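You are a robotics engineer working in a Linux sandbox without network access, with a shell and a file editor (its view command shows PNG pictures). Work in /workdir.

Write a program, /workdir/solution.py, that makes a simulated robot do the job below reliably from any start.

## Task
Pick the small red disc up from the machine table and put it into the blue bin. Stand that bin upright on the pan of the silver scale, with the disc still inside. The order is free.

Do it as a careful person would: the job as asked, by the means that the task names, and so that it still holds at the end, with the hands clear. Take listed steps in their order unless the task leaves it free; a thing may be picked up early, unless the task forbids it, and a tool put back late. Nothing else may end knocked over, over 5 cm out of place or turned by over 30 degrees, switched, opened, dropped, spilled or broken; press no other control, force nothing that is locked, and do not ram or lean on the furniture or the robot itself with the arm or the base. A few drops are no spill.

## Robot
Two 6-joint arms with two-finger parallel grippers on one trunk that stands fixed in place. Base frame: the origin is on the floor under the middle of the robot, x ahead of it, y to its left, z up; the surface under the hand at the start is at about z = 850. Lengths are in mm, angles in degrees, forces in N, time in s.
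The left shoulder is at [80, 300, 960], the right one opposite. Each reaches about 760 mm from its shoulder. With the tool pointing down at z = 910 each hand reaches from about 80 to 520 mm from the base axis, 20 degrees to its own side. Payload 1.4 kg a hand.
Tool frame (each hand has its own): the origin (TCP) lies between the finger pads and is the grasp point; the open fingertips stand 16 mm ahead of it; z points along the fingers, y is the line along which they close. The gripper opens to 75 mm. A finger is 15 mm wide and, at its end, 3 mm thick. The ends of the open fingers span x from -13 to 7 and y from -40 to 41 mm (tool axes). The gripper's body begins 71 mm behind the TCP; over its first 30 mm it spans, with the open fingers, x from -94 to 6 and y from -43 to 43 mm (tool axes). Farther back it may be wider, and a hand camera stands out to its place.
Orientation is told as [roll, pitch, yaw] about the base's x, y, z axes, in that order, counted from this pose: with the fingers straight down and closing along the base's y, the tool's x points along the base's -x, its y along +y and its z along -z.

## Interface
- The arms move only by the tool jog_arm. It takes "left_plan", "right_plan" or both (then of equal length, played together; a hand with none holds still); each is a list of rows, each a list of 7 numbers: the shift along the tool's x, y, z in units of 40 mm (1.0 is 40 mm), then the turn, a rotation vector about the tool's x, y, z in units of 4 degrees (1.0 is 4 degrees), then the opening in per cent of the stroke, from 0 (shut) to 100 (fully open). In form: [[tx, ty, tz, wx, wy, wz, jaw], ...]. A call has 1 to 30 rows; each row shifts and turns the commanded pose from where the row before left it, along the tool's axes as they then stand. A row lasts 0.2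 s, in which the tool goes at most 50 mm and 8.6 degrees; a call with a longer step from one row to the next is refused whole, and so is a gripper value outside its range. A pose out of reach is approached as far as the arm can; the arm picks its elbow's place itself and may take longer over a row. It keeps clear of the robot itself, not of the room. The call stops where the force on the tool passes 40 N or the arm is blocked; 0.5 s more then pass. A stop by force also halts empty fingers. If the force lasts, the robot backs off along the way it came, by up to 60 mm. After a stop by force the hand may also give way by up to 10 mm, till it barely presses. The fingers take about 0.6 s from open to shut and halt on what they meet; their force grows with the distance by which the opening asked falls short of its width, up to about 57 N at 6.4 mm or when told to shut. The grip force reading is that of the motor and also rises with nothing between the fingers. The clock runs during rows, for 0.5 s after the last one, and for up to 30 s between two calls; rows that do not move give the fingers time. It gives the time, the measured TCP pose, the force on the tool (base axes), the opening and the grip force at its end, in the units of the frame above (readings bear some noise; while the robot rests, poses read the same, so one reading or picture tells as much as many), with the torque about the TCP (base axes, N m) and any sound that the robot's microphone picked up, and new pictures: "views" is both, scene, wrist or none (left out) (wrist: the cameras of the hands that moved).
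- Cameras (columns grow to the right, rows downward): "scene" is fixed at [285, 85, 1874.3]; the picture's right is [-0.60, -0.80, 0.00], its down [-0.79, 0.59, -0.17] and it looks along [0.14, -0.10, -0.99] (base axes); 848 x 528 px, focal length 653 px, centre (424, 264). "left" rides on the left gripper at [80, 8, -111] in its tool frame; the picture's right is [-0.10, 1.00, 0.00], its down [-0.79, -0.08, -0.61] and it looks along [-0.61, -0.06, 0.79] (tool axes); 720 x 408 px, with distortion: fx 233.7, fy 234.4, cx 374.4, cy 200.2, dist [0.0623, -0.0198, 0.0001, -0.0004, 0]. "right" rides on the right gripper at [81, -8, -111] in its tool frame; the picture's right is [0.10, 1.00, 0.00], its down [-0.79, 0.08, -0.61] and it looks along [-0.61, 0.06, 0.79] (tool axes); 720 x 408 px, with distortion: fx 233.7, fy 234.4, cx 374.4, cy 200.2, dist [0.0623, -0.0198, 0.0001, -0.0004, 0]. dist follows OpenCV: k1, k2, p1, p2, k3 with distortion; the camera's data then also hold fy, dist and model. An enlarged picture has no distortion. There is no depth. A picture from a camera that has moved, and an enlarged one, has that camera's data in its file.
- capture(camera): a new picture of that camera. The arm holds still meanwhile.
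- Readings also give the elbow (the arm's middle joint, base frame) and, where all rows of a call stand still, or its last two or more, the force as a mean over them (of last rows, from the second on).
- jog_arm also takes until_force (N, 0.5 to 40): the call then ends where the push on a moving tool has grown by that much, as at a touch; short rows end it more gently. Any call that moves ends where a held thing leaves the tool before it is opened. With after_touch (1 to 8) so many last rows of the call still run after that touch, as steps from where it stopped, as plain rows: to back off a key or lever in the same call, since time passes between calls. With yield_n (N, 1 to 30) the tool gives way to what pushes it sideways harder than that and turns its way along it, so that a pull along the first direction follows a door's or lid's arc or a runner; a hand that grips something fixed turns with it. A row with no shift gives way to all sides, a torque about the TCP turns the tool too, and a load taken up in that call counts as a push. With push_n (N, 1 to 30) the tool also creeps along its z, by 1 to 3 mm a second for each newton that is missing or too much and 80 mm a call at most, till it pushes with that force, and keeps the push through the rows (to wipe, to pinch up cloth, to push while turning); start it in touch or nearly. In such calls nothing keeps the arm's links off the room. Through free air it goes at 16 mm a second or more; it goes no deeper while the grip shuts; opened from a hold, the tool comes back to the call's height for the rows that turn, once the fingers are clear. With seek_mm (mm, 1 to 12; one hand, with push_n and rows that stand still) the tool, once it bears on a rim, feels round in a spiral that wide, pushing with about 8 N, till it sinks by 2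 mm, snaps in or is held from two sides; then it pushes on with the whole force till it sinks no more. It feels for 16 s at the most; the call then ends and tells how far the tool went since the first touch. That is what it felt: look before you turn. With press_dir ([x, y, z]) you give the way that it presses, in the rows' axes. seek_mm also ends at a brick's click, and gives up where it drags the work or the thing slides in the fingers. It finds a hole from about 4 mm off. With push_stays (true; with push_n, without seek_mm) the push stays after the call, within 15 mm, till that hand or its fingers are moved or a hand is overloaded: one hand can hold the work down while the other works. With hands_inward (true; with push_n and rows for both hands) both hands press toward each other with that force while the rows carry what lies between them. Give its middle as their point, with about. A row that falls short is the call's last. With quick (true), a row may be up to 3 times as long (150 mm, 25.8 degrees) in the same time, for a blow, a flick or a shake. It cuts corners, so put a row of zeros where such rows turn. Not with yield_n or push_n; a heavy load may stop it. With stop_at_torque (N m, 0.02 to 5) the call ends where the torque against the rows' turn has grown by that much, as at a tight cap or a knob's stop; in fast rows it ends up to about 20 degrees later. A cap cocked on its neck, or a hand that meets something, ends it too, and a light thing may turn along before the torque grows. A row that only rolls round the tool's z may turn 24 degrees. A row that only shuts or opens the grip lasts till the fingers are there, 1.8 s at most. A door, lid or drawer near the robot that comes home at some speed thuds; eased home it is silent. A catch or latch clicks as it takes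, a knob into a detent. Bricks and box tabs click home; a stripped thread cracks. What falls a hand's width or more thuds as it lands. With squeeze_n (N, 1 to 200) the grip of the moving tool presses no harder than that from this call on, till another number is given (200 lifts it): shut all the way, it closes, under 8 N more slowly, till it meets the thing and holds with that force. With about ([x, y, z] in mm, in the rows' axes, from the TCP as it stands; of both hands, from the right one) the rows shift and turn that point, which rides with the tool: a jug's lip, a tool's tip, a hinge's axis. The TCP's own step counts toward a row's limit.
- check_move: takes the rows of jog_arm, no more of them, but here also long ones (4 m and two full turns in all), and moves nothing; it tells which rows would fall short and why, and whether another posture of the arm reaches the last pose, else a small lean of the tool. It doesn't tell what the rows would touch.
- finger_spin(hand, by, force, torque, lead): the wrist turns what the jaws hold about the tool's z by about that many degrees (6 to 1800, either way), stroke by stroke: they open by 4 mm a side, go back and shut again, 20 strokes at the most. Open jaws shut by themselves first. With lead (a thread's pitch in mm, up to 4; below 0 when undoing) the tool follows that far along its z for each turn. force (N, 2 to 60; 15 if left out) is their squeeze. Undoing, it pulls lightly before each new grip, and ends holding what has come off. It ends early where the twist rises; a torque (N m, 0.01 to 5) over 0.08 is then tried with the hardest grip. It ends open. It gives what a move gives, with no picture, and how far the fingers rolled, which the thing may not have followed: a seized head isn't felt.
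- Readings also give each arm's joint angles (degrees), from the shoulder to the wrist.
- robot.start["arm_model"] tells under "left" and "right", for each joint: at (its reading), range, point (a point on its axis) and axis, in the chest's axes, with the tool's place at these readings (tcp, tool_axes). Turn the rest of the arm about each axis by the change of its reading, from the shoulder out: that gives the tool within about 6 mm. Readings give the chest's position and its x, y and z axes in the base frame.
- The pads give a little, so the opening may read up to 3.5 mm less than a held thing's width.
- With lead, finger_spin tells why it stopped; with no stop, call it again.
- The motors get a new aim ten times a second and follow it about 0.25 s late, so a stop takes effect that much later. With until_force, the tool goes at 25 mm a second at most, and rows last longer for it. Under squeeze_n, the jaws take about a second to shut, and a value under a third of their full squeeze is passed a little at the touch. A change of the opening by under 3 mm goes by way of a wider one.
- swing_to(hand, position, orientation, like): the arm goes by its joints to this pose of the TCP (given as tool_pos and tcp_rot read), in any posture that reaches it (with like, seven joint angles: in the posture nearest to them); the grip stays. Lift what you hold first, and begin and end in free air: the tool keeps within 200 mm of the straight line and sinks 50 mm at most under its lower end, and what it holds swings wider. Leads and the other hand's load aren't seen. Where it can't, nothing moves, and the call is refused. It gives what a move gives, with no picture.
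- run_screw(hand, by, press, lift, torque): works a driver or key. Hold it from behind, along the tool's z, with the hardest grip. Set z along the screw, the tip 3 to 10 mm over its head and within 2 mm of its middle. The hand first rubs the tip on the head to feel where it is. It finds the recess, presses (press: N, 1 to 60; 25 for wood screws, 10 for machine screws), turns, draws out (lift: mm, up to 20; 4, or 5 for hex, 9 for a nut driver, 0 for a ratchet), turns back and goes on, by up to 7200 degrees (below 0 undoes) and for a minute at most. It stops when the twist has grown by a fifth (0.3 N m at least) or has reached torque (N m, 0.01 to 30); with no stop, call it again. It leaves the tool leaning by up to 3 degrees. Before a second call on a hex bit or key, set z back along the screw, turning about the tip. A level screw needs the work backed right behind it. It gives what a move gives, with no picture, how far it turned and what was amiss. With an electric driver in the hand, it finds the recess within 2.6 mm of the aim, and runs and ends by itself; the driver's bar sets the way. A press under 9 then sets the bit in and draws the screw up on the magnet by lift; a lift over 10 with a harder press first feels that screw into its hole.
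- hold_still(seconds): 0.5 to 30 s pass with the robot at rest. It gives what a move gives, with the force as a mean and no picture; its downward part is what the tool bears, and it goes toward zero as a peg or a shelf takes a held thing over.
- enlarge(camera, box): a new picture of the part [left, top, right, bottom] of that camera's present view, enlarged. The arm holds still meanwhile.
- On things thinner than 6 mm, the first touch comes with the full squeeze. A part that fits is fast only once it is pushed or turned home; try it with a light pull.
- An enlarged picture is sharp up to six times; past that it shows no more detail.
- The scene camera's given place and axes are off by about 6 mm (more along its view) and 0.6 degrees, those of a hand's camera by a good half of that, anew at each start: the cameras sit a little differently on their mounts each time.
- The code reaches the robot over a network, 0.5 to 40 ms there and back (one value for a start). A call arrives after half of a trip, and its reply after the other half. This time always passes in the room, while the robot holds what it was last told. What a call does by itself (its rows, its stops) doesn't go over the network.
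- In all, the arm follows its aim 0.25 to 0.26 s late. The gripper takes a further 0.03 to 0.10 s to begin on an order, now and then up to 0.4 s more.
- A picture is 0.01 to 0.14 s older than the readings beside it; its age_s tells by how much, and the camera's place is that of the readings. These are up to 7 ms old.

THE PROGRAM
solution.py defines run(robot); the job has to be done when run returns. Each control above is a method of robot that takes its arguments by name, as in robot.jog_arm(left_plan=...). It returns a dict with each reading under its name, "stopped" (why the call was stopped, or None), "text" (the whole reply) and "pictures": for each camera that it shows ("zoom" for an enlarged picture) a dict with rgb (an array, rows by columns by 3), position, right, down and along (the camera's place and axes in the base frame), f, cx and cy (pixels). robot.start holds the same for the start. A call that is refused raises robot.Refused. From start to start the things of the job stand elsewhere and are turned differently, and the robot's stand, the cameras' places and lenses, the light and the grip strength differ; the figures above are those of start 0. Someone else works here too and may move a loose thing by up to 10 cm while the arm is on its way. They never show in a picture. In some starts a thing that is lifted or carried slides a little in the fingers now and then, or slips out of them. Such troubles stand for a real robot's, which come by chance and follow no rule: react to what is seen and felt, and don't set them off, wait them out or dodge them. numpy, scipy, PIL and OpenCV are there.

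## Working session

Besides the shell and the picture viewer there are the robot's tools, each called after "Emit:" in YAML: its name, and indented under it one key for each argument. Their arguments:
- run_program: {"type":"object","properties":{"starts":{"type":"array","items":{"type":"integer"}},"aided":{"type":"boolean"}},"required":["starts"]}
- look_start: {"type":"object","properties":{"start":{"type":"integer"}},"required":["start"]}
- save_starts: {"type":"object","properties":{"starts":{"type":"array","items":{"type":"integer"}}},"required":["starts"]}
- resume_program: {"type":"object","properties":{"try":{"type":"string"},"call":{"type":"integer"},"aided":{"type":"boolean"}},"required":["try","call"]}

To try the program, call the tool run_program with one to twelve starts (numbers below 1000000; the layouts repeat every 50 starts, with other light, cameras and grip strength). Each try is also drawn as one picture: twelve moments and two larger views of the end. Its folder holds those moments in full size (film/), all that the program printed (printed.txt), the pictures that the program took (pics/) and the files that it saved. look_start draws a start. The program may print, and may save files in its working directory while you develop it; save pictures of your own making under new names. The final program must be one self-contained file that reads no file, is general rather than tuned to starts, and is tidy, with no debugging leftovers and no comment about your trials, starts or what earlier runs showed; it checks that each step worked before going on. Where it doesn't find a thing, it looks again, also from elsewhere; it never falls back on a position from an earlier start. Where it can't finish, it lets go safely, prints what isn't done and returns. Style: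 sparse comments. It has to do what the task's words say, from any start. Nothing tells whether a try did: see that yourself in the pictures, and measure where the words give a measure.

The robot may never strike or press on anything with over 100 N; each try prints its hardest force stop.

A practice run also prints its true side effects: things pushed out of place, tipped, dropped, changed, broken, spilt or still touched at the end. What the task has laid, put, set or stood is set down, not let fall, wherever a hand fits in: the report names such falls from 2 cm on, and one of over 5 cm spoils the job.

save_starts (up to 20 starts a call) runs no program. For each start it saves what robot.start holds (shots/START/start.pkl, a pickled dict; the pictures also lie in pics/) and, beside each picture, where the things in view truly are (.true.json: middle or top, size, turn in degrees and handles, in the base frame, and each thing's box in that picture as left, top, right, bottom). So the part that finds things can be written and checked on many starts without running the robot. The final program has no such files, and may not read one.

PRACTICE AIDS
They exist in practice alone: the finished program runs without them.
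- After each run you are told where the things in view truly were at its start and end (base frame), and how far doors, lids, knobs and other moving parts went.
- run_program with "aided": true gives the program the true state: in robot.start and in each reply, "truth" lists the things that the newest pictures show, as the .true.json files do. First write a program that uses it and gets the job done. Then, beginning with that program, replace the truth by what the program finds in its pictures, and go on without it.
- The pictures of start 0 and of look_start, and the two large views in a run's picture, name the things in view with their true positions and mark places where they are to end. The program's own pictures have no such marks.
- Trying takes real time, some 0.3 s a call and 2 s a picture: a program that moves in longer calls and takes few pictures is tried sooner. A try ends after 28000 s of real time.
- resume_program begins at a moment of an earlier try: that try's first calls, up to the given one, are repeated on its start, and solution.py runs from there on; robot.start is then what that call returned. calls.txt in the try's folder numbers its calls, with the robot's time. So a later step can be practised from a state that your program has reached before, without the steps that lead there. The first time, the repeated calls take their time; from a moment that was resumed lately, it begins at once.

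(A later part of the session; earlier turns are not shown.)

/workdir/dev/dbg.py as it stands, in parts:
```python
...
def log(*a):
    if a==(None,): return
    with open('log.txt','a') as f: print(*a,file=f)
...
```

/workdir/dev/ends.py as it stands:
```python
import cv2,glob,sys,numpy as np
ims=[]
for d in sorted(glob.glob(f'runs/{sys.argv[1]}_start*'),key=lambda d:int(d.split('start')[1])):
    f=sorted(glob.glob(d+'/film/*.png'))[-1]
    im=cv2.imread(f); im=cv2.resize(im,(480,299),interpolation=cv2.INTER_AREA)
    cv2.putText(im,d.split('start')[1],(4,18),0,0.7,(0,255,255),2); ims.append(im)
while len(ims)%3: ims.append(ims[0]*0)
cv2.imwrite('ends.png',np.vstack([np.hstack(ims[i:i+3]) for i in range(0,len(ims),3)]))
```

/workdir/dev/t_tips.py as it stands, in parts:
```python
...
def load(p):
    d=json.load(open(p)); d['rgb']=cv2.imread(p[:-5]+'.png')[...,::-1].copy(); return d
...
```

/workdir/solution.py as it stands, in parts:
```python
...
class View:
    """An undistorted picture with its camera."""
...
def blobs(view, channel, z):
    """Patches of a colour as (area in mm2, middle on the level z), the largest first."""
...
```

Emit:
run_program:
  starts: [21005,155,205,24016,119,145,149,125]
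  aided: true

```text
start 21005: the program ran to its end; ended at 177 s after 115 calls; force stops 0; side effects: none; picture: runs/038_start21005/film.png
truly, at the start (base frame, mm): red disc middle [497.0, 216.0, 852.0], turned 97.0 degrees; blue bin middle [516.0, -15.0, 889.0], turned -163.0 degrees; parts scale pan top [812.0, -93.0, 868.0], turned -45.0 degrees; black disc middle [431.0, 205.0, 852.0], turned -45.0 degrees; parts scale tare button middle [777.0, -206.0, 869.0], slid to -0.0 (shut 0.0, open 2.0); parts scale middle [799.0, -106.0, 859.0], turned -45.0 degrees
truly, at the end (base frame, mm): red disc middle [790.0, -111.0, 873.0], turned 49.0 degrees; blue bin middle [792.0, -95.0, 907.0], turned -59.0 degrees; parts scale pan top [812.0, -93.0, 868.0], turned -45.0 degrees; black disc middle [431.0, 205.0, 852.0], turned -45.0 degrees
truly, parts that move: parts scale tare button slides from 0 (shut) to 2 (open) mm: -0 at the start, -0 to -0 on the way, -0 at the end; first cupboard door turns from 0 (shut) to 110 (open) degrees: 0 at the start, 0 to 0 on the way, 0 at the end; bin drawer slides from 0 (shut) to 170 (open) mm: 0 at the start, 0 to 0 on the way, 0 at the end
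Done: the bin stands on the pan of the scale with the disc inside.

start 155: the program ran to its end; ended at 214 s after 128 calls; force stops 0; side effects: none; picture: runs/038_start155/film.png
truly, at the start (base frame, mm): red disc middle [497.0, 216.0, 852.0], turned 97.0 degrees; blue bin middle [516.0, -15.0, 889.0], turned -163.0 degrees; parts scale pan top [812.0, -93.0, 868.0], turned -45.0 degrees; black disc middle [431.0, 205.0, 852.0], turned -45.0 degrees; parts scale tare button middle [777.0, -206.0, 869.0], slid to -0.0 (shut 0.0, open 2.0); parts scale middle [799.0, -106.0, 859.0], turned -45.0 degrees
truly, at the end (base frame, mm): red disc middle [829.0, -101.0, 873.0], turned 20.0 degrees; blue bin middle [798.0, -94.0, 907.0], turned -58.0 degrees; parts scale pan top [812.0, -93.0, 868.0], turned -45.0 degrees; black disc middle [431.0, 205.0, 852.0], turned -45.0 degrees
truly, parts that move: parts scale tare button slides from 0 (shut) to 2 (open) mm: -0 at the start, -0 to -0 on the way, -0 at the end; first cupboard door turns from 0 (shut) to 110 (open) degrees: 0 at the start, 0 to 0 on the way, 0 at the end; bin drawer slides from 0 (shut) to 170 (open) mm: 0 at the start, 0 to 0 on the way, 0 at the end
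Looking again: the bin is no longer where it was.
Done: the bin stands on the pan of the scale with the disc inside.

start 205: the program ran to its end; ended at 205 s after 125 calls; force stops 0; side effects: none; picture: runs/038_start205/film.png
truly, at the start (base frame, mm): red disc middle [497.0, 216.0, 852.0], turned 97.0 degrees; blue bin middle [516.0, -15.0, 889.0], turned -163.0 degrees; parts scale pan top [812.0, -93.0, 868.0], turned -45.0 degrees; black disc middle [431.0, 205.0, 852.0], turned -45.0 degrees; parts scale tare button middle [777.0, -206.0, 869.0], slid to -0.0 (shut 0.0, open 2.0); parts scale middle [799.0, -106.0, 859.0], turned -45.0 degrees
truly, at the end (base frame, mm): red disc middle [789.0, -113.0, 873.0], turned 48.0 degrees; blue bin middle [790.0, -99.0, 907.0], turned -59.0 degrees; parts scale pan top [812.0, -93.0, 868.0], turned -45.0 degrees; black disc middle [431.0, 205.0, 852.0], turned -45.0 degrees
truly, parts that move: parts scale tare button slides from 0 (shut) to 2 (open) mm: -0 at the start, -0 to -0 on the way, -0 at the end; first cupboard door turns from 0 (shut) to 110 (open) degrees: 0 at the start, 0 to 0 on the way, 0 at the end; bin drawer slides from 0 (shut) to 170 (open) mm: 0 at the start, 0 to 0 on the way, 0 at the end
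Looking again: the bin is no longer where it was.
Done: the bin stands on the pan of the scale with the disc inside.

start 24016: the program ran to its end; ended at 120 s after 89 calls; force stops 0; side effects: none; picture: runs/038_start24016/film.png
truly, at the start (base frame, mm): red disc middle [582.0, 124.0, 852.0], turned 71.0 degrees; blue bin middle [471.0, 7.0, 889.0], turned -179.0 degrees; parts scale pan top [608.0, -279.0, 868.0], turned -90.0 degrees; parts scale tare button middle [504.0, -334.0, 869.0], slid to -0.0 (shut 0.0, open 2.0); black disc middle [550.0, 201.0, 852.0], turned -90.0 degrees; parts scale middle [590.0, -279.0, 859.0], turned -90.0 degrees; first cupboard door middle [409.0, 231.0, 470.0], turned to 0.0 degrees (shut 0.0, open 110.0)
truly, at the end (base frame, mm): red disc middle [632.0, -258.0, 873.0], turned 123.0 degrees; blue bin middle [621.0, -277.0, 907.0], turned -180.0 degrees; parts scale pan top [608.0, -279.0, 868.0], turned -90.0 degrees; parts scale tare button middle [504.0, -334.0, 869.0], slid to -0.0 (shut 0.0, open 2.0); parts scale middle [590.0, -279.0, 859.0], turned -90.0 degrees; black disc middle [550.0, 201.0, 852.0], turned -90.0 degrees
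truly, parts that move: parts scale tare button slides from 0 (shut) to 2 (open) mm: -0 at the start, -0 to -0 on the way, -0 at the end; first cupboard door turns from 0 (shut) to 110 (open) degrees: 0 at the start, 0 to 0 on the way, 0 at the end; bin drawer slides from 0 (shut) to 170 (open) mm: 0 at the start, 0 to 0 on the way, 0 at the end; second cupboard door turns from 0 (shut) to 110 (open) degrees: 0 at the start, 0 to 0 on the way, 0 at the end
Done: the bin stands on the pan of the scale with the disc inside.

start 119: the program ran to its end; ended at 117 s after 88 calls; force stops 0; side effects: none; picture: runs/038_start119/film.png
truly, at the start (base frame, mm): red disc middle [642.0, 200.0, 852.0], turned -90.0 degrees; blue bin middle [523.0, 81.0, 889.0], turned 34.0 degrees; parts scale pan top [660.0, -160.0, 868.0], turned -90.0 degrees; parts scale tare button middle [556.0, -215.0, 869.0], slid to -0.0 (shut 0.0, open 2.0); black disc middle [602.0, 320.0, 852.0], turned -90.0 degrees; parts scale middle [642.0, -160.0, 859.0], turned -90.0 degrees; first cupboard door middle [309.0, 281.0, 470.0], turned to 0.0 degrees (shut 0.0, open 110.0)
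truly, at the end (base frame, mm): red disc middle [671.0, -164.0, 873.0], turned -58.0 degrees; blue bin middle [660.0, -158.0, 907.0], turned 17.0 degrees; parts scale pan top [660.0, -160.0, 868.0], turned -90.0 degrees; black disc middle [602.0, 320.0, 852.0], turned -90.0 degrees; parts scale tare button middle [556.0, -215.0, 869.0], slid to -0.0 (shut 0.0, open 2.0); top machine drawer middle [429.0, -695.0, 692.0], slid to 0.0 (shut 0.0, open 360.0)
truly, parts that move: parts scale tare button slides from 0 (shut) to 2 (open) mm: -0 at the start, -0 to -0 on the way, -0 at the end; first cupboard door turns from 0 (shut) to 110 (open) degrees: 0 at the start, 0 to 0 on the way, 0 at the end; top machine drawer slides from 0 (shut) to 360 (open) mm: 0 at the start, 0 to 0 on the way, 0 at the end; bin drawer slides from 0 (shut) to 170 (open) mm: 0 at the start, 0 to 0 on the way, 0 at the end
Done: the bin stands on the pan of the scale with the disc inside.

start 145: the program ran to its end; ended at 117 s after 84 calls; force stops 0; side effects: none; picture: runs/038_start145/film.png
truly, at the start (base frame, mm): red disc middle [552.0, 146.0, 852.0], turned -87.0 degrees; blue bin middle [591.0, 41.0, 889.0], turned -82.0 degrees; parts scale pan top [683.0, -160.0, 868.0], turned -90.0 degrees; parts scale tare button middle [579.0, -215.0, 869.0], slid to -0.0 (shut 0.0, open 2.0); black disc middle [625.0, 320.0, 852.0], turned -90.0 degrees; parts scale middle [665.0, -160.0, 859.0], turned -90.0 degrees; first cupboard door middle [559.0, 281.0, 470.0], turned to 0.0 degrees (shut 0.0, open 110.0)
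truly, at the end (base frame, mm): red disc middle [699.0, -164.0, 873.0], turned -89.0 degrees; blue bin middle [694.0, -159.0, 907.0], turned -90.0 degrees; parts scale pan top [683.0, -160.0, 868.0], turned -90.0 degrees; black disc middle [625.0, 320.0, 852.0], turned -90.0 degrees; parts scale tare button middle [579.0, -215.0, 869.0], slid to -0.0 (shut 0.0, open 2.0)
truly, parts that move: parts scale tare button slides from 0 (shut) to 2 (open) mm: -0 at the start, -0 to -0 on the way, -0 at the end; first cupboard door turns from 0 (shut) to 110 (open) degrees: 0 at the start, 0 to 0 on the way, 0 at the end; second cupboard door turns from 0 (shut) to 110 (open) degrees: 0 at the start, 0 to 0 on the way, 0 at the end
Done: the bin stands on the pan of the scale with the disc inside.

start 149: the program ran to its end; ended at 156 s after 103 calls; force stops 0; side effects: none; picture: runs/038_start149/film.png
truly, at the start (base frame, mm): red disc middle [583.0, 157.0, 852.0], turned -139.0 degrees; blue bin middle [543.0, 7.0, 889.0], turned 86.0 degrees; parts scale pan top [665.0, -210.0, 868.0], turned -90.0 degrees; parts scale tare button middle [561.0, -265.0, 869.0], slid to -0.0 (shut 0.0, open 2.0); black disc middle [607.0, 270.0, 852.0], turned -90.0 degrees; parts scale middle [647.0, -210.0, 859.0], turned -90.0 degrees; first cupboard door middle [359.0, 231.0, 470.0], turned to 0.0 degrees (shut 0.0, open 110.0); second cupboard door middle [359.0, -141.0, 470.0], turned to 0.0 degrees (shut 0.0, open 110.0)
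truly, at the end (base frame, mm): red disc middle [670.0, -232.0, 873.0], turned 145.0 degrees; blue bin middle [654.0, -219.0, 907.0], turned 82.0 degrees; parts scale pan top [665.0, -210.0, 868.0], turned -90.0 degrees; parts scale tare button middle [561.0, -265.0, 869.0], slid to -0.0 (shut 0.0, open 2.0); black disc middle [607.0, 270.0, 852.0], turned -90.0 degrees
truly, parts that move: parts scale tare button slides from 0 (shut) to 2 (open) mm: -0 at the start, -0 to -0 on the way, -0 at the end; first cupboard door turns from 0 (shut) to 110 (open) degrees: 0 at the start, 0 to 0 on the way, 0 at the end; second cupboard door turns from 0 (shut) to 110 (open) degrees: 0 at the start, 0 to 0 on the way, 0 at the end; bin drawer slides from 0 (shut) to 170 (open) mm: 0 at the start, 0 to 0 on the way, 0 at the end
Looking again: the bin is no longer where it was.
Done: the bin stands on the pan of the scale with the disc inside.

start 125: the program ran to its end; ended at 107 s after 77 calls; force stops 0; side effects: none; picture: runs/038_start125/film.png
truly, at the start (base frame, mm): red disc middle [538.0, 125.0, 852.0], turned 159.0 degrees; blue bin middle [533.0, -70.0, 889.0], turned -68.0 degrees; parts scale pan top [661.0, -260.0, 868.0], turned -90.0 degrees; parts scale tare button middle [557.0, -315.0, 869.0], slid to -0.0 (shut 0.0, open 2.0); black disc middle [603.0, 220.0, 852.0], turned -90.0 degrees; parts scale middle [643.0, -260.0, 859.0], turned -90.0 degrees
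truly, at the end (base frame, mm): red disc middle [674.0, -255.0, 873.0], turned 42.0 degrees; blue bin middle [668.0, -261.0, 907.0], turned -90.0 degrees; parts scale pan top [661.0, -260.0, 868.0], turned -90.0 degrees; parts scale tare button middle [557.0, -315.0, 869.0], slid to -0.0 (shut 0.0, open 2.0); black disc middle [603.0, 220.0, 852.0], turned -90.0 degrees; parts scale middle [643.0, -260.0, 859.0], turned -90.0 degrees
truly, parts that move: parts scale tare button slides from 0 (shut) to 2 (open) mm: -0 at the start, -0 to -0 on the way, -0 at the end; bin drawer slides from 0 (shut) to 170 (open) mm: 0 at the start, 0 to 0 on the way, 0 at the end
Done: the bin stands on the pan of the scale with the disc inside.
```

```bash
cd /workdir && python dev/brief.py 038 && python - <<'E'
import re,glob,numpy as np
for r in sorted(glob.glob('runs/038_*')):
    rows=[]
    for l in open(r+'/log.txt'):
        m=re.search(r'err \[([^\]]*)\] m(-?\d+)',l)
        if m: rows.append((int(m[2]),np.linalg.norm([float(x) for x in m[1].split()][:3])))
    a=np.array(rows); near=a[a[:,0]<10]
    print(r[5:],'least margin',a[:,0].min(),'moves near limit',len(near),'largest error there',near[:,1].max().round(1) if len(near) else None,'largest overall',a[:,1].max().round(1))
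E
```

```text
038_start119 | disc left 1.9 o17/4 m(-2 1 z-0) o9/6 bin right 2.3 o21/4 | off 3 bin>=0.47 disc>=0.00 search>=0.95 F14 lens5
038_start125 | disc right 6.9 o8/0 m(-2 1 z-0) o12/3 bin right 0.7 o4/4 | off 6 bin>=0.58 disc>=0.00 search>=0.95 F15 lens3
038_start145 | disc left 4.5 o8/3 m(-3 -0 z-1) o7/3 bin right 1.0 o4/2 | off 11 bin>=0.75 disc>=0.00 search>=0.92 F16 lens5
038_start149 | bin right 4.6 o25/4 R:the bin moved(bin 79 disc 0) disc left 1.8 o10/3 m(5 -2 z0) m(-3 2 z-0) o13/4 bin right 1.4 o29/5 | off 14 bin>=0.50 disc>=0.00 search>=0.85 F14 lens6
038_start155 | bin left 14.0 R:the bin moved(bin 92 disc 0) bin left 15.7 o12/2 disc left 0.4 o13/2 m(2 1 z1) o10/3 bin right 12.7 o14/2 H25/15 | off 13 bin>=0.54 disc>=0.00 search>=0.77 F16 lens6
038_start205 | bin left 19.1 o75/5 R:the bin moved(bin 71 disc 0) bin left 20.5 o6/2 disc left 0.4 o6/2 m(3 -0 z1) o6/3 bin right 17.8 o7/2 | off 22 bin>=0.62 disc>=0.00 search>=0.95 F15 lens6
038_start21005 | bin left 19.6 o12/3 disc left 0.4 o12/3 m(1 1 z2) o11/3 bin right 18.3 o7/2 | off 19 bin>=0.40 disc>=0.00 search>=0.90 F18 lens6
038_start24016 | disc left 1.8 o13/4 m(1 -1 z-0) o15/4 bin right 0.8 o26/7 H8/6 | off 13 bin>=0.70 disc>=0.00 search>=0.96 F13 lens2
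038_start119 least margin 5.0 moves near limit 14 largest error there 10.7 largest overall 20.0
038_start125 least margin 7.0 moves near limit 1 largest error there 2.5 largest overall 16.9
038_start145 least margin 5.0 moves near limit 4 largest error there 9.3 largest overall 14.9
038_start149 least margin 13.0 moves near limit 0 largest error there None largest overall 16.2
038_start155 least margin 5.0 moves near limit 3 largest error there 8.0 largest overall 20.5
038_start205 least margin 7.0 moves near limit 3 largest error there 4.1 largest overall 19.3
038_start21005 least margin 9.0 moves near limit 1 largest error there 5.5 largest overall 20.0
038_start24016 least margin 6.0 moves near limit 3 largest error there 10.0 largest overall 15.1
```

```bash
cd /workdir && python dev/final.py && python -c "import solution" && cp solution.py final_v6.py && md5sum solution.py && diff final_58b19.py solution.py; grep -nE "open\(|truth|log\(|keep\(|pickle|savez|imwrite" solution.py
```

```text
undefined set()
1371 lines; over 120: []
90faef0194b4fa69930e65058358554c  solution.py
943c943,944
<         self.follow(self.route(list(stations), speed, lean))
---
>         """Goes through the stations, leaning a little rather than stretching fully, where the arm would swing."""
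>         self.follow(self.route([leaned(self.name, T, 4, 12) for T in stations], speed, lean))
1084c1085
<         hand.move(leaned(hand.name, disc @ pose(z=30) @ grip, 3), speed=70)
---
>         hand.move(disc @ pose(z=30) @ grip, speed=70)
1098c1099
<     hand.move(leaned(hand.name, disc @ grip @ pose(z=-36), 3), speed=80)
---
>     hand.move(disc @ grip @ pose(z=-36), speed=80)
1112c1113
<         return leaned(hand.name, bin_pose @ pose(z=height) @ release, 2)
---
>         return bin_pose @ pose(z=height) @ release
1214c1215
<         return leaned(self.hand.name, self.hand.expect(place) @ np.linalg.inv(self.held), 1, 8)
---
>         return self.hand.expect(place) @ np.linalg.inv(self.held)
1273c1274
<         hand.move(leaned(hand.name, hand.command @ pose(z=-60), 2, 10), speed=70)
---
>         hand.move(hand.command @ pose(z=-60), speed=70)
654:        dx, dy = np.gradient(cv2.GaussianBlur(np.log(top.astype(np.float32).mean(-1) + 15), (0, 0), 0.6))
```

Emit:
run_program:
  starts: [40003,41006,42011,43013,44015,45018,46020,47024,48026,49029,50032,51036]

```text
start 40003: the program ran to its end; ended at 123 s after 103 calls; force stops 0; side effects: none; picture: runs/039_start40003/film.png
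truly, at the start (base frame, mm): red disc middle [632.0, 150.0, 852.0], turned -90.0 degrees; blue bin middle [534.0, 4.0, 889.0], turned -1.0 degrees; parts scale pan top [650.0, -210.0, 868.0], turned -90.0 degrees; parts scale tare button middle [546.0, -265.0, 869.0], slid to -0.0 (shut 0.0, open 2.0); black disc middle [592.0, 270.0, 852.0], turned -90.0 degrees; parts scale middle [632.0, -210.0, 859.0], turned -90.0 degrees
truly, at the end (base frame, mm): red disc middle [645.0, -217.0, 873.0], turned -168.0 degrees; blue bin middle [658.0, -207.0, 907.0], turned -73.0 degrees; parts scale pan top [650.0, -210.0, 868.0], turned -90.0 degrees; parts scale tare button middle [546.0, -265.0, 869.0], slid to -0.0 (shut 0.0, open 2.0); black disc middle [592.0, 270.0, 852.0], turned -90.0 degrees; parts scale middle [632.0, -210.0, 859.0], turned -90.0 degrees
truly, parts that move: parts scale tare button slides from 0 (shut) to 2 (open) mm: -0 at the start, -0 to -0 on the way, -0 at the end; bin drawer slides from 0 (shut) to 170 (open) mm: 0 at the start, 0 to 0 on the way, 0 at the end; lower locking lever turns from 0 (shut) to 36 (open) degrees: 0 at the start, 0 to 0 on the way, 0 at the end
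Looking again: the disc is no longer where it was.
Done: the bin stands on the pan of the scale with the disc inside.

start 41006: the program ran to its end; ended at 98 s after 73 calls; force stops 0; side effects: none; picture: runs/039_start41006/film.png
truly, at the start (base frame, mm): red disc middle [504.0, -38.0, 852.0], turned -8.0 degrees; blue bin middle [435.0, -170.0, 889.0], turned -11.0 degrees; parts scale pan top [508.0, -349.0, 868.0], turned -90.0 degrees; black disc middle [450.0, 131.0, 852.0], turned -90.0 degrees; parts scale middle [490.0, -349.0, 859.0], turned -90.0 degrees; first cupboard door middle [309.0, 231.0, 470.0], turned to 0.0 degrees (shut 0.0, open 110.0); second cupboard door middle [309.0, -141.0, 470.0], turned to 0.0 degrees (shut 0.0, open 110.0)
truly, at the end (base frame, mm): red disc middle [513.0, -358.0, 873.0], turned -32.0 degrees; blue bin middle [504.0, -346.0, 907.0], turned -14.0 degrees; parts scale pan top [508.0, -349.0, 868.0], turned -90.0 degrees; parts scale tare button middle [404.0, -404.0, 869.0], slid to -0.0 (shut 0.0, open 2.0); parts scale middle [490.0, -349.0, 859.0], turned -90.0 degrees; black disc middle [450.0, 131.0, 852.0], turned -90.0 degrees
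truly, parts that move: first cupboard door turns from 0 (shut) to 110 (open) degrees: 0 at the start, 0 to 0 on the way, 0 at the end; second cupboard door turns from 0 (shut) to 110 (open) degrees: 0 at the start, 0 to 0 on the way, 0 at the end; parts scale tare button slides from 0 (shut) to 2 (open) mm: -0 at the start, -0 to -0 on the way, -0 at the end; bin drawer slides from 0 (shut) to 170 (open) mm: 0 at the start, 0 to 0 on the way, 0 at the end
Done: the bin stands on the pan of the scale with the disc inside.

start 42011: the program ran to its end; ended at 111 s after 92 calls; force stops 0; side effects: none; picture: runs/039_start42011/film.png
truly, at the start (base frame, mm): red disc middle [395.0, 180.0, 852.0], turned -117.0 degrees; blue bin middle [462.0, 34.0, 889.0], turned 97.0 degrees; parts scale pan top [554.0, -160.0, 868.0], turned -90.0 degrees; parts scale tare button middle [450.0, -215.0, 869.0], slid to -0.0 (shut 0.0, open 2.0); black disc middle [496.0, 320.0, 852.0], turned -90.0 degrees; parts scale middle [536.0, -160.0, 859.0], turned -90.0 degrees; first cupboard door middle [309.0, 281.0, 470.0], turned to 0.0 degrees (shut 0.0, open 110.0)
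truly, at the end (base frame, mm): red disc middle [564.0, -171.0, 873.0], turned -129.0 degrees; blue bin middle [554.0, -160.0, 907.0], turned 91.0 degrees; parts scale pan top [554.0, -160.0, 868.0], turned -90.0 degrees; black disc middle [496.0, 320.0, 852.0], turned -90.0 degrees; parts scale tare button middle [450.0, -215.0, 869.0], slid to -0.0 (shut 0.0, open 2.0); parts scale middle [536.0, -160.0, 859.0], turned -90.0 degrees; top machine drawer middle [429.0, -695.0, 692.0], slid to 0.0 (shut 0.0, open 360.0)
truly, parts that move: parts scale tare button slides from 0 (shut) to 2 (open) mm: -0 at the start, -0 to -0 on the way, -0 at the end; first cupboard door turns from 0 (shut) to 110 (open) degrees: 0 at the start, 0 to 0 on the way, 0 at the end; bin drawer slides from 0 (shut) to 170 (open) mm: 0 at the start, 0 to 0 on the way, 0 at the end; top machine drawer slides from 0 (shut) to 360 (open) mm: 0 at the start, 0 to 0 on the way, 0 at the end
Looking again: the disc is no longer where it was.
Done: the bin stands on the pan of the scale with the disc inside.

start 43013: the program ran to its end; ended at 155 s after 117 calls; force stops 0; side effects: none; picture: runs/039_start43013/film.png
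truly, at the start (base frame, mm): red disc middle [524.0, 127.0, 852.0], turned 66.0 degrees; blue bin middle [642.0, 0.0, 889.0], turned -90.0 degrees; parts scale pan top [659.0, -210.0, 868.0], turned -90.0 degrees; parts scale tare button middle [555.0, -265.0, 869.0], slid to -0.0 (shut 0.0, open 2.0); black disc middle [601.0, 270.0, 852.0], turned -90.0 degrees; parts scale middle [641.0, -210.0, 859.0], turned -90.0 degrees
truly, at the end (base frame, mm): red disc middle [667.0, -210.0, 873.0], turned 106.0 degrees; blue bin middle [663.0, -210.0, 907.0], turned -89.0 degrees; parts scale pan top [659.0, -210.0, 868.0], turned -90.0 degrees; parts scale tare button middle [555.0, -265.0, 869.0], slid to -0.0 (shut 0.0, open 2.0); black disc middle [601.0, 270.0, 852.0], turned -90.0 degrees
truly, parts that move: parts scale tare button slides from 0 (shut) to 2 (open) mm: -0 at the start, -0 to -0 on the way, -0 at the end; bin drawer slides from 0 (shut) to 170 (open) mm: 0 at the start, 0 to 0 on the way, 0 at the end
Done: the bin stands on the pan of the scale with the disc inside.

start 44015: the program ran to its end; ended at 99 s after 85 calls; force stops 0; side effects: none; picture: runs/039_start44015/film.png
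truly, at the start (base frame, mm): red disc middle [470.0, 139.0, 852.0], turned 128.0 degrees; blue bin middle [477.0, 14.0, 889.0], turned -61.0 degrees; parts scale pan top [597.0, -210.0, 868.0], turned -90.0 degrees; parts scale tare button middle [493.0, -265.0, 869.0], slid to -0.0 (shut 0.0, open 2.0); black disc middle [539.0, 270.0, 852.0], turned -90.0 degrees; parts scale middle [579.0, -210.0, 859.0], turned -90.0 degrees; first cupboard door middle [359.0, 231.0, 470.0], turned to 0.0 degrees (shut 0.0, open 110.0); second cupboard door middle [359.0, -141.0, 470.0], turned to 0.0 degrees (shut 0.0, open 110.0)
truly, at the end (base frame, mm): red disc middle [586.0, -218.0, 873.0], turned 107.0 degrees; blue bin middle [597.0, -211.0, 907.0], turned -90.0 degrees; parts scale pan top [597.0, -210.0, 868.0], turned -90.0 degrees; parts scale tare button middle [493.0, -265.0, 869.0], slid to -0.0 (shut 0.0, open 2.0); black disc middle [539.0, 270.0, 852.0], turned -90.0 degrees; parts scale middle [579.0, -210.0, 859.0], turned -90.0 degrees
truly, parts that move: parts scale tare button slides from 0 (shut) to 2 (open) mm: -0 at the start, -0 to -0 on the way, -0 at the end; first cupboard door turns from 0 (shut) to 110 (open) degrees: 0 at the start, 0 to 0 on the way, 0 at the end; second cupboard door turns from 0 (shut) to 110 (open) degrees: 0 at the start, 0 to 0 on the way, 0 at the end; bin drawer slides from 0 (shut) to 170 (open) mm: 0 at the start, 0 to 0 on the way, 0 at the end
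Done: the bin stands on the pan of the scale with the disc inside.

start 45018: the program ran to its end; ended at 108 s after 80 calls; force stops 0; side effects: none; picture: runs/039_start45018/film.png
truly, at the start (base frame, mm): red disc middle [519.0, 112.0, 852.0], turned -3.0 degrees; blue bin middle [530.0, -195.0, 889.0], turned 175.0 degrees; parts scale pan top [508.0, -380.0, 868.0], turned -90.0 degrees; parts scale tare button middle [404.0, -435.0, 869.0], slid to -0.0 (shut 0.0, open 2.0); parts scale middle [490.0, -380.0, 859.0], turned -90.0 degrees; black disc middle [450.0, 100.0, 852.0], turned -90.0 degrees; first cupboard door middle [309.0, 231.0, 470.0], turned to 0.0 degrees (shut 0.0, open 110.0); second cupboard door middle [309.0, -141.0, 470.0], turned to 0.0 degrees (shut 0.0, open 110.0)
truly, at the end (base frame, mm): red disc middle [519.0, -370.0, 873.0], turned -57.0 degrees; blue bin middle [510.0, -378.0, 907.0], turned 166.0 degrees; parts scale pan top [508.0, -380.0, 868.0], turned -90.0 degrees; parts scale tare button middle [404.0, -435.0, 869.0], slid to -0.0 (shut 0.0, open 2.0); parts scale middle [490.0, -380.0, 859.0], turned -90.0 degrees; black disc middle [450.0, 100.0, 852.0], turned -90.0 degrees
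truly, parts that move: parts scale tare button slides from 0 (shut) to 2 (open) mm: -0 at the start, -0 to -0 on the way, -0 at the end; first cupboard door turns from 0 (shut) to 110 (open) degrees: 0 at the start, 0 to 0 on the way, 0 at the end; second cupboard door turns from 0 (shut) to 110 (open) degrees: 0 at the start, 0 to 0 on the way, 0 at the end; bin drawer slides from 0 (shut) to 170 (open) mm: 0 at the start, 0 to 0 on the way, 0 at the end; top machine drawer slides from 0 (shut) to 360 (open) mm: 0 at the start, 0 to 0 on the way, 0 at the end
Done: the bin stands on the pan of the scale with the disc inside.

start 46020: the program ran to its end; ended at 111 s after 92 calls; force stops 0; side effects: none; picture: runs/039_start46020/film.png
truly, at the start (base frame, mm): red disc middle [518.0, 97.0, 852.0], turned -68.0 degrees; blue bin middle [414.0, -110.0, 889.0], turned -148.0 degrees; parts scale pan top [508.0, -313.0, 868.0], turned -90.0 degrees; parts scale tare button middle [404.0, -368.0, 869.0], slid to -0.0 (shut 0.0, open 2.0); black disc middle [450.0, 167.0, 852.0], turned -90.0 degrees; parts scale middle [490.0, -313.0, 859.0], turned -90.0 degrees; first cupboard door middle [309.0, 231.0, 470.0], turned to 0.0 degrees (shut 0.0, open 110.0); second cupboard door middle [309.0, -141.0, 470.0], turned to 0.0 degrees (shut 0.0, open 110.0)
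truly, at the end (base frame, mm): red disc middle [539.0, -315.0, 873.0], turned -54.0 degrees; blue bin middle [516.0, -314.0, 907.0], turned -178.0 degrees; parts scale pan top [508.0, -313.0, 868.0], turned -90.0 degrees; parts scale tare button middle [404.0, -368.0, 869.0], slid to -0.0 (shut 0.0, open 2.0); parts scale middle [490.0, -313.0, 859.0], turned -90.0 degrees; black disc middle [450.0, 167.0, 852.0], turned -90.0 degrees
truly, parts that move: parts scale tare button slides from 0 (shut) to 2 (open) mm: -0 at the start, -0 to -0 on the way, -0 at the end; first cupboard door turns from 0 (shut) to 110 (open) degrees: 0 at the start, 0 to 0 on the way, 0 at the end; second cupboard door turns from 0 (shut) to 110 (open) degrees: 0 at the start, 0 to 0 on the way, 0 at the end; bin drawer slides from 0 (shut) to 170 (open) mm: 0 at the start, 0 to 0 on the way, 0 at the end
Done: the bin stands on the pan of the scale with the disc inside.

start 47024: the program ran to its end; ended at 125 s after 96 calls; force stops 0; side effects: none; picture: runs/039_start47024/film.png
truly, at the start (base frame, mm): red disc middle [453.0, 177.0, 852.0], turned -100.0 degrees; blue bin middle [587.0, 51.0, 889.0], turned 126.0 degrees; parts scale pan top [558.0, -154.0, 868.0], turned -90.0 degrees; parts scale tare button middle [454.0, -209.0, 869.0], slid to -0.0 (shut 0.0, open 2.0); black disc middle [500.0, 326.0, 852.0], turned -90.0 degrees; parts scale middle [540.0, -154.0, 859.0], turned -90.0 degrees; top machine drawer middle [479.0, -495.0, 692.0], slid to 0.0 (shut 0.0, open 360.0); lower machine drawer middle [479.0, -495.0, 526.0], slid to 0.0 (shut 0.0, open 360.0)
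truly, at the end (base frame, mm): red disc middle [566.0, -149.0, 873.0], turned -148.0 degrees; blue bin middle [556.0, -156.0, 907.0], turned 178.0 degrees; parts scale pan top [558.0, -154.0, 868.0], turned -90.0 degrees; black disc middle [500.0, 326.0, 852.0], turned -90.0 degrees; parts scale tare button middle [454.0, -209.0, 869.0], slid to -0.0 (shut 0.0, open 2.0); top machine drawer middle [479.0, -495.0, 692.0], slid to 0.0 (shut 0.0, open 360.0); parts scale middle [540.0, -154.0, 859.0], turned -90.0 degrees
truly, parts that move: parts scale tare button slides from 0 (shut) to 2 (open) mm: -0 at the start, -0 to -0 on the way, -0 at the end; top machine drawer slides from 0 (shut) to 360 (open) mm: 0 at the start, 0 to 0 on the way, 0 at the end; lower machine drawer slides from 0 (shut) to 360 (open) mm: 0 at the start, 0 to 0 on the way, 0 at the end; bin drawer slides from 0 (shut) to 170 (open) mm: 0 at the start, 0 to 0 on the way, 0 at the end; second cupboard door turns from 0 (shut) to 110 (open) degrees: 0 at the start, 0 to 0 on the way, 0 at the end; suction pen button slides from 0 (shut) to 3 (open) mm: -0 at the start, -0 to -0 on the way, -0 at the end
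Looking again: the disc is no longer where it was.
Done: the bin stands on the pan of the scale with the disc inside.

start 48026: the program ran to its end; ended at 167 s after 133 calls; force stops 0; side effects: none; picture: runs/039_start48026/film.png
truly, at the start (base frame, mm): red disc middle [591.0, 117.0, 852.0], turned 13.0 degrees; blue bin middle [545.0, 20.0, 889.0], turned 90.0 degrees; parts scale pan top [658.0, -194.0, 868.0], turned -90.0 degrees; parts scale tare button middle [554.0, -249.0, 869.0], slid to -0.0 (shut 0.0, open 2.0); black disc middle [600.0, 286.0, 852.0], turned -90.0 degrees; parts scale middle [640.0, -194.0, 859.0], turned -90.0 degrees; second cupboard door middle [459.0, -191.0, 470.0], turned to 0.0 degrees (shut 0.0, open 110.0); first cupboard door middle [459.0, 181.0, 470.0], turned to 0.0 degrees (shut 0.0, open 110.0)
truly, at the end (base frame, mm): red disc middle [676.0, -197.0, 873.0], turned -25.0 degrees; blue bin middle [667.0, -189.0, 907.0], turned 91.0 degrees; parts scale pan top [658.0, -194.0, 868.0], turned -90.0 degrees; parts scale tare button middle [554.0, -249.0, 869.0], slid to -0.0 (shut 0.0, open 2.0); black disc middle [600.0, 286.0, 852.0], turned -90.0 degrees
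truly, parts that move: parts scale tare button slides from 0 (shut) to 2 (open) mm: -0 at the start, -0 to -0 on the way, -0 at the end; second cupboard door turns from 0 (shut) to 110 (open) degrees: 0 at the start, 0 to 0 on the way, 0 at the end; first cupboard door turns from 0 (shut) to 110 (open) degrees: 0 at the start, 0 to 0 on the way, 0 at the end; bin drawer slides from 0 (shut) to 170 (open) mm: 0 at the start, 0 to 0 on the way, 0 at the end
Looking again: the bin is no longer where it was.
Done: the bin stands on the pan of the scale with the disc inside.

start 49029: the program ran to its end; ended at 113 s after 93 calls; force stops 0; side effects: none; picture: runs/039_start49029/film.png
truly, at the start (base frame, mm): red disc middle [544.0, 337.0, 852.0], turned 111.0 degrees; blue bin middle [450.0, 4.0, 889.0], turned -87.0 degrees; parts scale pan top [515.0, -160.0, 868.0], turned -90.0 degrees; parts scale tare button middle [411.0, -215.0, 869.0], slid to -0.0 (shut 0.0, open 2.0); parts scale middle [497.0, -160.0, 859.0], turned -90.0 degrees; black disc middle [457.0, 320.0, 852.0], turned -90.0 degrees; top machine drawer middle [479.0, -695.0, 692.0], slid to 0.0 (shut 0.0, open 360.0)
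truly, at the end (base frame, mm): red disc middle [511.0, -174.0, 873.0], turned 44.0 degrees; blue bin middle [521.0, -161.0, 907.0], turned -88.0 degrees; parts scale pan top [515.0, -160.0, 868.0], turned -90.0 degrees; black disc middle [457.0, 320.0, 852.0], turned -90.0 degrees; parts scale tare button middle [411.0, -215.0, 869.0], slid to -0.0 (shut 0.0, open 2.0); parts scale middle [497.0, -160.0, 859.0], turned -90.0 degrees
truly, parts that move: parts scale tare button slides from 0 (shut) to 2 (open) mm: -0 at the start, -0 to -0 on the way, -0 at the end; top machine drawer slides from 0 (shut) to 360 (open) mm: 0 at the start, 0 to 0 on the way, 0 at the end; first cupboard door turns from 0 (shut) to 110 (open) degrees: 0 at the start, 0 to 0 on the way, 0 at the end; second cupboard door turns from 0 (shut) to 110 (open) degrees: 0 at the start, 0 to 0 on the way, 0 at the end; bin drawer slides from 0 (shut) to 170 (open) mm: 0 at the start, 0 to 0 on the way, 0 at the end
Looking again: the disc is no longer where it was.
Done: the bin stands on the pan of the scale with the disc inside.

start 50032: the program ran to its end; ended at 112 s after 85 calls; force stops 0; side effects: none; picture: runs/039_start50032/film.png
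truly, at the start (base frame, mm): red disc middle [489.0, 8.0, 852.0], turned -111.0 degrees; blue bin middle [536.0, -112.0, 889.0], turned 17.0 degrees; parts scale pan top [558.0, -297.0, 868.0], turned -90.0 degrees; parts scale tare button middle [454.0, -352.0, 869.0], slid to -0.0 (shut 0.0, open 2.0); parts scale middle [540.0, -297.0, 859.0], turned -90.0 degrees; black disc middle [500.0, 183.0, 852.0], turned -90.0 degrees; first cupboard door middle [359.0, 231.0, 470.0], turned to 0.0 degrees (shut 0.0, open 110.0); second cupboard door middle [359.0, -141.0, 470.0], turned to 0.0 degrees (shut 0.0, open 110.0)
truly, at the end (base frame, mm): red disc middle [569.0, -307.0, 873.0], turned -81.0 degrees; blue bin middle [561.0, -297.0, 907.0], turned 0.0 degrees; parts scale pan top [558.0, -297.0, 868.0], turned -90.0 degrees; parts scale tare button middle [454.0, -352.0, 869.0], slid to -0.0 (shut 0.0, open 2.0); parts scale middle [540.0, -297.0, 859.0], turned -90.0 degrees; black disc middle [500.0, 183.0, 852.0], turned -90.0 degrees
truly, parts that move: parts scale tare button slides from 0 (shut) to 2 (open) mm: -0 at the start, -0 to -0 on the way, -0 at the end; first cupboard door turns from 0 (shut) to 110 (open) degrees: 0 at the start, 0 to 0 on the way, 0 at the end; second cupboard door turns from 0 (shut) to 110 (open) degrees: 0 at the start, 0 to 0 on the way, 0 at the end; bin drawer slides from 0 (shut) to 170 (open) mm: 0 at the start, 0 to 0 on the way, 0 at the end
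Looking again: the bin is no longer where it was.
Done: the bin stands on the pan of the scale with the disc inside.

start 51036: the program ran to its end; ended at 106 s after 90 calls; force stops 0; side effects: none; picture: runs/039_start51036/film.png
truly, at the start (base frame, mm): red disc middle [630.0, 131.0, 852.0], turned 40.0 degrees; blue bin middle [494.0, 44.0, 889.0], turned 138.0 degrees; parts scale pan top [608.0, -177.0, 868.0], turned -90.0 degrees; parts scale tare button middle [504.0, -232.0, 869.0], slid to -0.0 (shut 0.0, open 2.0); black disc middle [550.0, 303.0, 852.0], turned -90.0 degrees; parts scale middle [590.0, -177.0, 859.0], turned -90.0 degrees; top machine drawer middle [529.0, -545.0, 692.0], slid to 0.0 (shut 0.0, open 360.0); first cupboard door middle [409.0, 431.0, 470.0], turned to 0.0 degrees (shut 0.0, open 110.0)
truly, at the end (base frame, mm): red disc middle [618.0, -180.0, 873.0], turned -21.0 degrees; blue bin middle [609.0, -175.0, 907.0], turned 91.0 degrees; parts scale pan top [608.0, -177.0, 868.0], turned -90.0 degrees; parts scale tare button middle [504.0, -232.0, 869.0], slid to -0.0 (shut 0.0, open 2.0); black disc middle [550.0, 303.0, 852.0], turned -90.0 degrees; top machine drawer middle [529.0, -545.0, 692.0], slid to 0.0 (shut 0.0, open 360.0); parts scale middle [590.0, -177.0, 859.0], turned -90.0 degrees
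truly, parts that move: parts scale tare button slides from 0 (shut) to 2 (open) mm: -0 at the start, -0 to -0 on the way, -0 at the end; top machine drawer slides from 0 (shut) to 360 (open) mm: 0 at the start, 0 to 0 on the way, 0 at the end; first cupboard door turns from 0 (shut) to 110 (open) degrees: 0 at the start, 0 to 0 on the way, 0 at the end; bin drawer slides from 0 (shut) to 170 (open) mm: 0 at the start, 0 to 0 on the way, 0 at the end; second cupboard door turns from 0 (shut) to 110 (open) degrees: 0 at the start, 0 to 0 on the way, 0 at the end; suction pen button slides from 0 (shut) to 3 (open) mm: -0 at the start, -0 to -0 on the way, -0 at the end
Done: the bin stands on the pan of the scale with the disc inside.
```

```bash
cd /workdir && python dev/ends.py 039 && python - <<'E'
import math,json,glob,numpy as np,solution as S
from PIL import Image
b={40003:((658,-207),(650,-210)),41006:((504,-346),(508,-349)),42011:((554,-160),(554,-160)),43013:((663,-210),(659,-210)),44015:((597,-211),(597,-210)),45018:((510,-378),(508,-380)),46020:((516,-314),(508,-313)),47024:((556,-156),(558,-154)),48026:((667,-189),(658,-194)),49029:((521,-161),(515,-160)),50032:((561,-297),(558,-297)),51036:((609,-175),(608,-177))}
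print('bin to pan middle', {s:round(math.dist(*v)) for s,v in b.items()})
def V(p):
    d=json.load(open(p[:-4]+'.json')); d['rgb']=np.array(Image.open(p).convert('RGB')); return S.View(d)
for s in (40003,42011,47024,48026,49029,50032):
    out=[]
    for p in sorted(glob.glob(f'runs/039_start{s}/pics/*_scene.png'))[1:8]:
        v=V(p); r=[q for a,q in S.blobs(v,S.RED,854) if 700<a<2000 and q[0]<720]; bl=[q for a,q in S.blobs(v,S.BLUE,892) if a>10000]
        out.append('%s d%s b%s'%(p.split('/')[-1][:3],tuple(int(x) for x in r[0][:2]) if r else '-',tuple(int(x) for x in bl[0][:2]) if bl else '-'))
    print(s,' | '.join(out).replace(', ',','))
E
md5sum solution.py runs/039_start51036/solution.py
```

```text
bin to pan middle {40003: 9, 41006: 5, 42011: 0, 43013: 4, 44015: 1, 45018: 3, 46020: 8, 47024: 3, 48026: 10, 49029: 6, 50032: 3, 51036: 2}
40003 004 d(636,158) b(537,16) | 011 d(636,158) b(537,16) | 015 d(669,213) b(537,16) | 019 d(681,232) b(537,16) | 026 d(681,232) b(537,16) | 030 d- b(537,16) | 070 d(542,0) b(536,18)
42011 004 d(390,177) b(456,35) | 011 d- b(456,35) | 015 d(462,135) b(457,35) | 019 d(468,136) b(456,35) | 027 d(468,136) b(457,35) | 030 d- b(457,35) | 062 d(467,23) b(456,37)
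47024 004 d(449,163) b(584,34) | 042 d(449,163) b(568,-176) | 054 d(449,163) b(555,-178) | 061 d- b(556,-179) | 065 d- b(555,-178) | 070 d(405,86) b(555,-178) | 076 d- b(556,-179)
48026 004 d(589,116) b(541,22) | 013 d(589,116) b(513,-37) | 038 d(589,116) b(526,4) | 051 d(589,116) b(516,-7) | 058 d(589,116) b(516,-7) | 062 d- b(516,-7) | 106 d(528,-4) b(516,-7)
49029 004 d(543,340) b(455,5) | 011 d- b(455,5) | 015 d(526,296) b(454,5) | 019 d(518,254) b(455,5) | 026 d- b(455,5) | 029 d- b(454,5) | 060 d(443,-5) b(456,6)
50032 004 d(488,4) b(538,-112) | 012 d(488,4) b(484,-121) | 015 d(488,4) b(484,-121) | 022 d(488,4) b(484,-121) | 026 d(491,3) b(484,-121) | 059 d(492,-130) b(484,-120) | 086 d- b-
90faef0194b4fa69930e65058358554c  solution.py
90faef0194b4fa69930e65058358554c  runs/039_start51036/solution.py
```

View /workdir/ends.png

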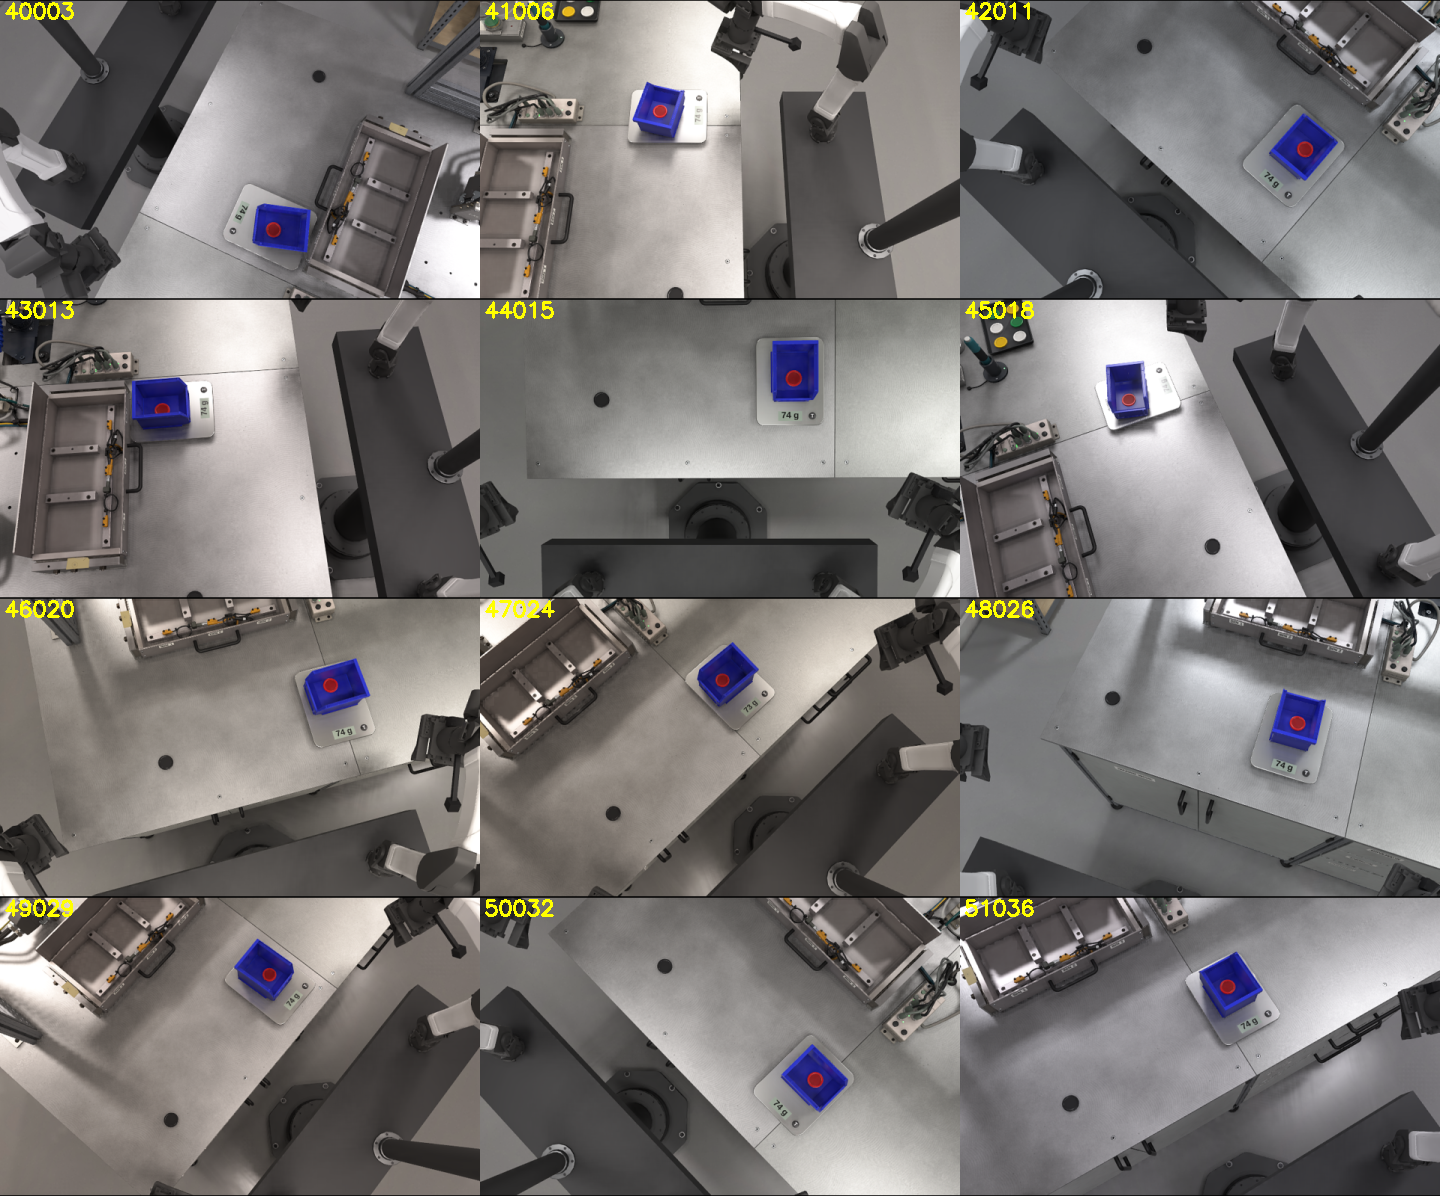

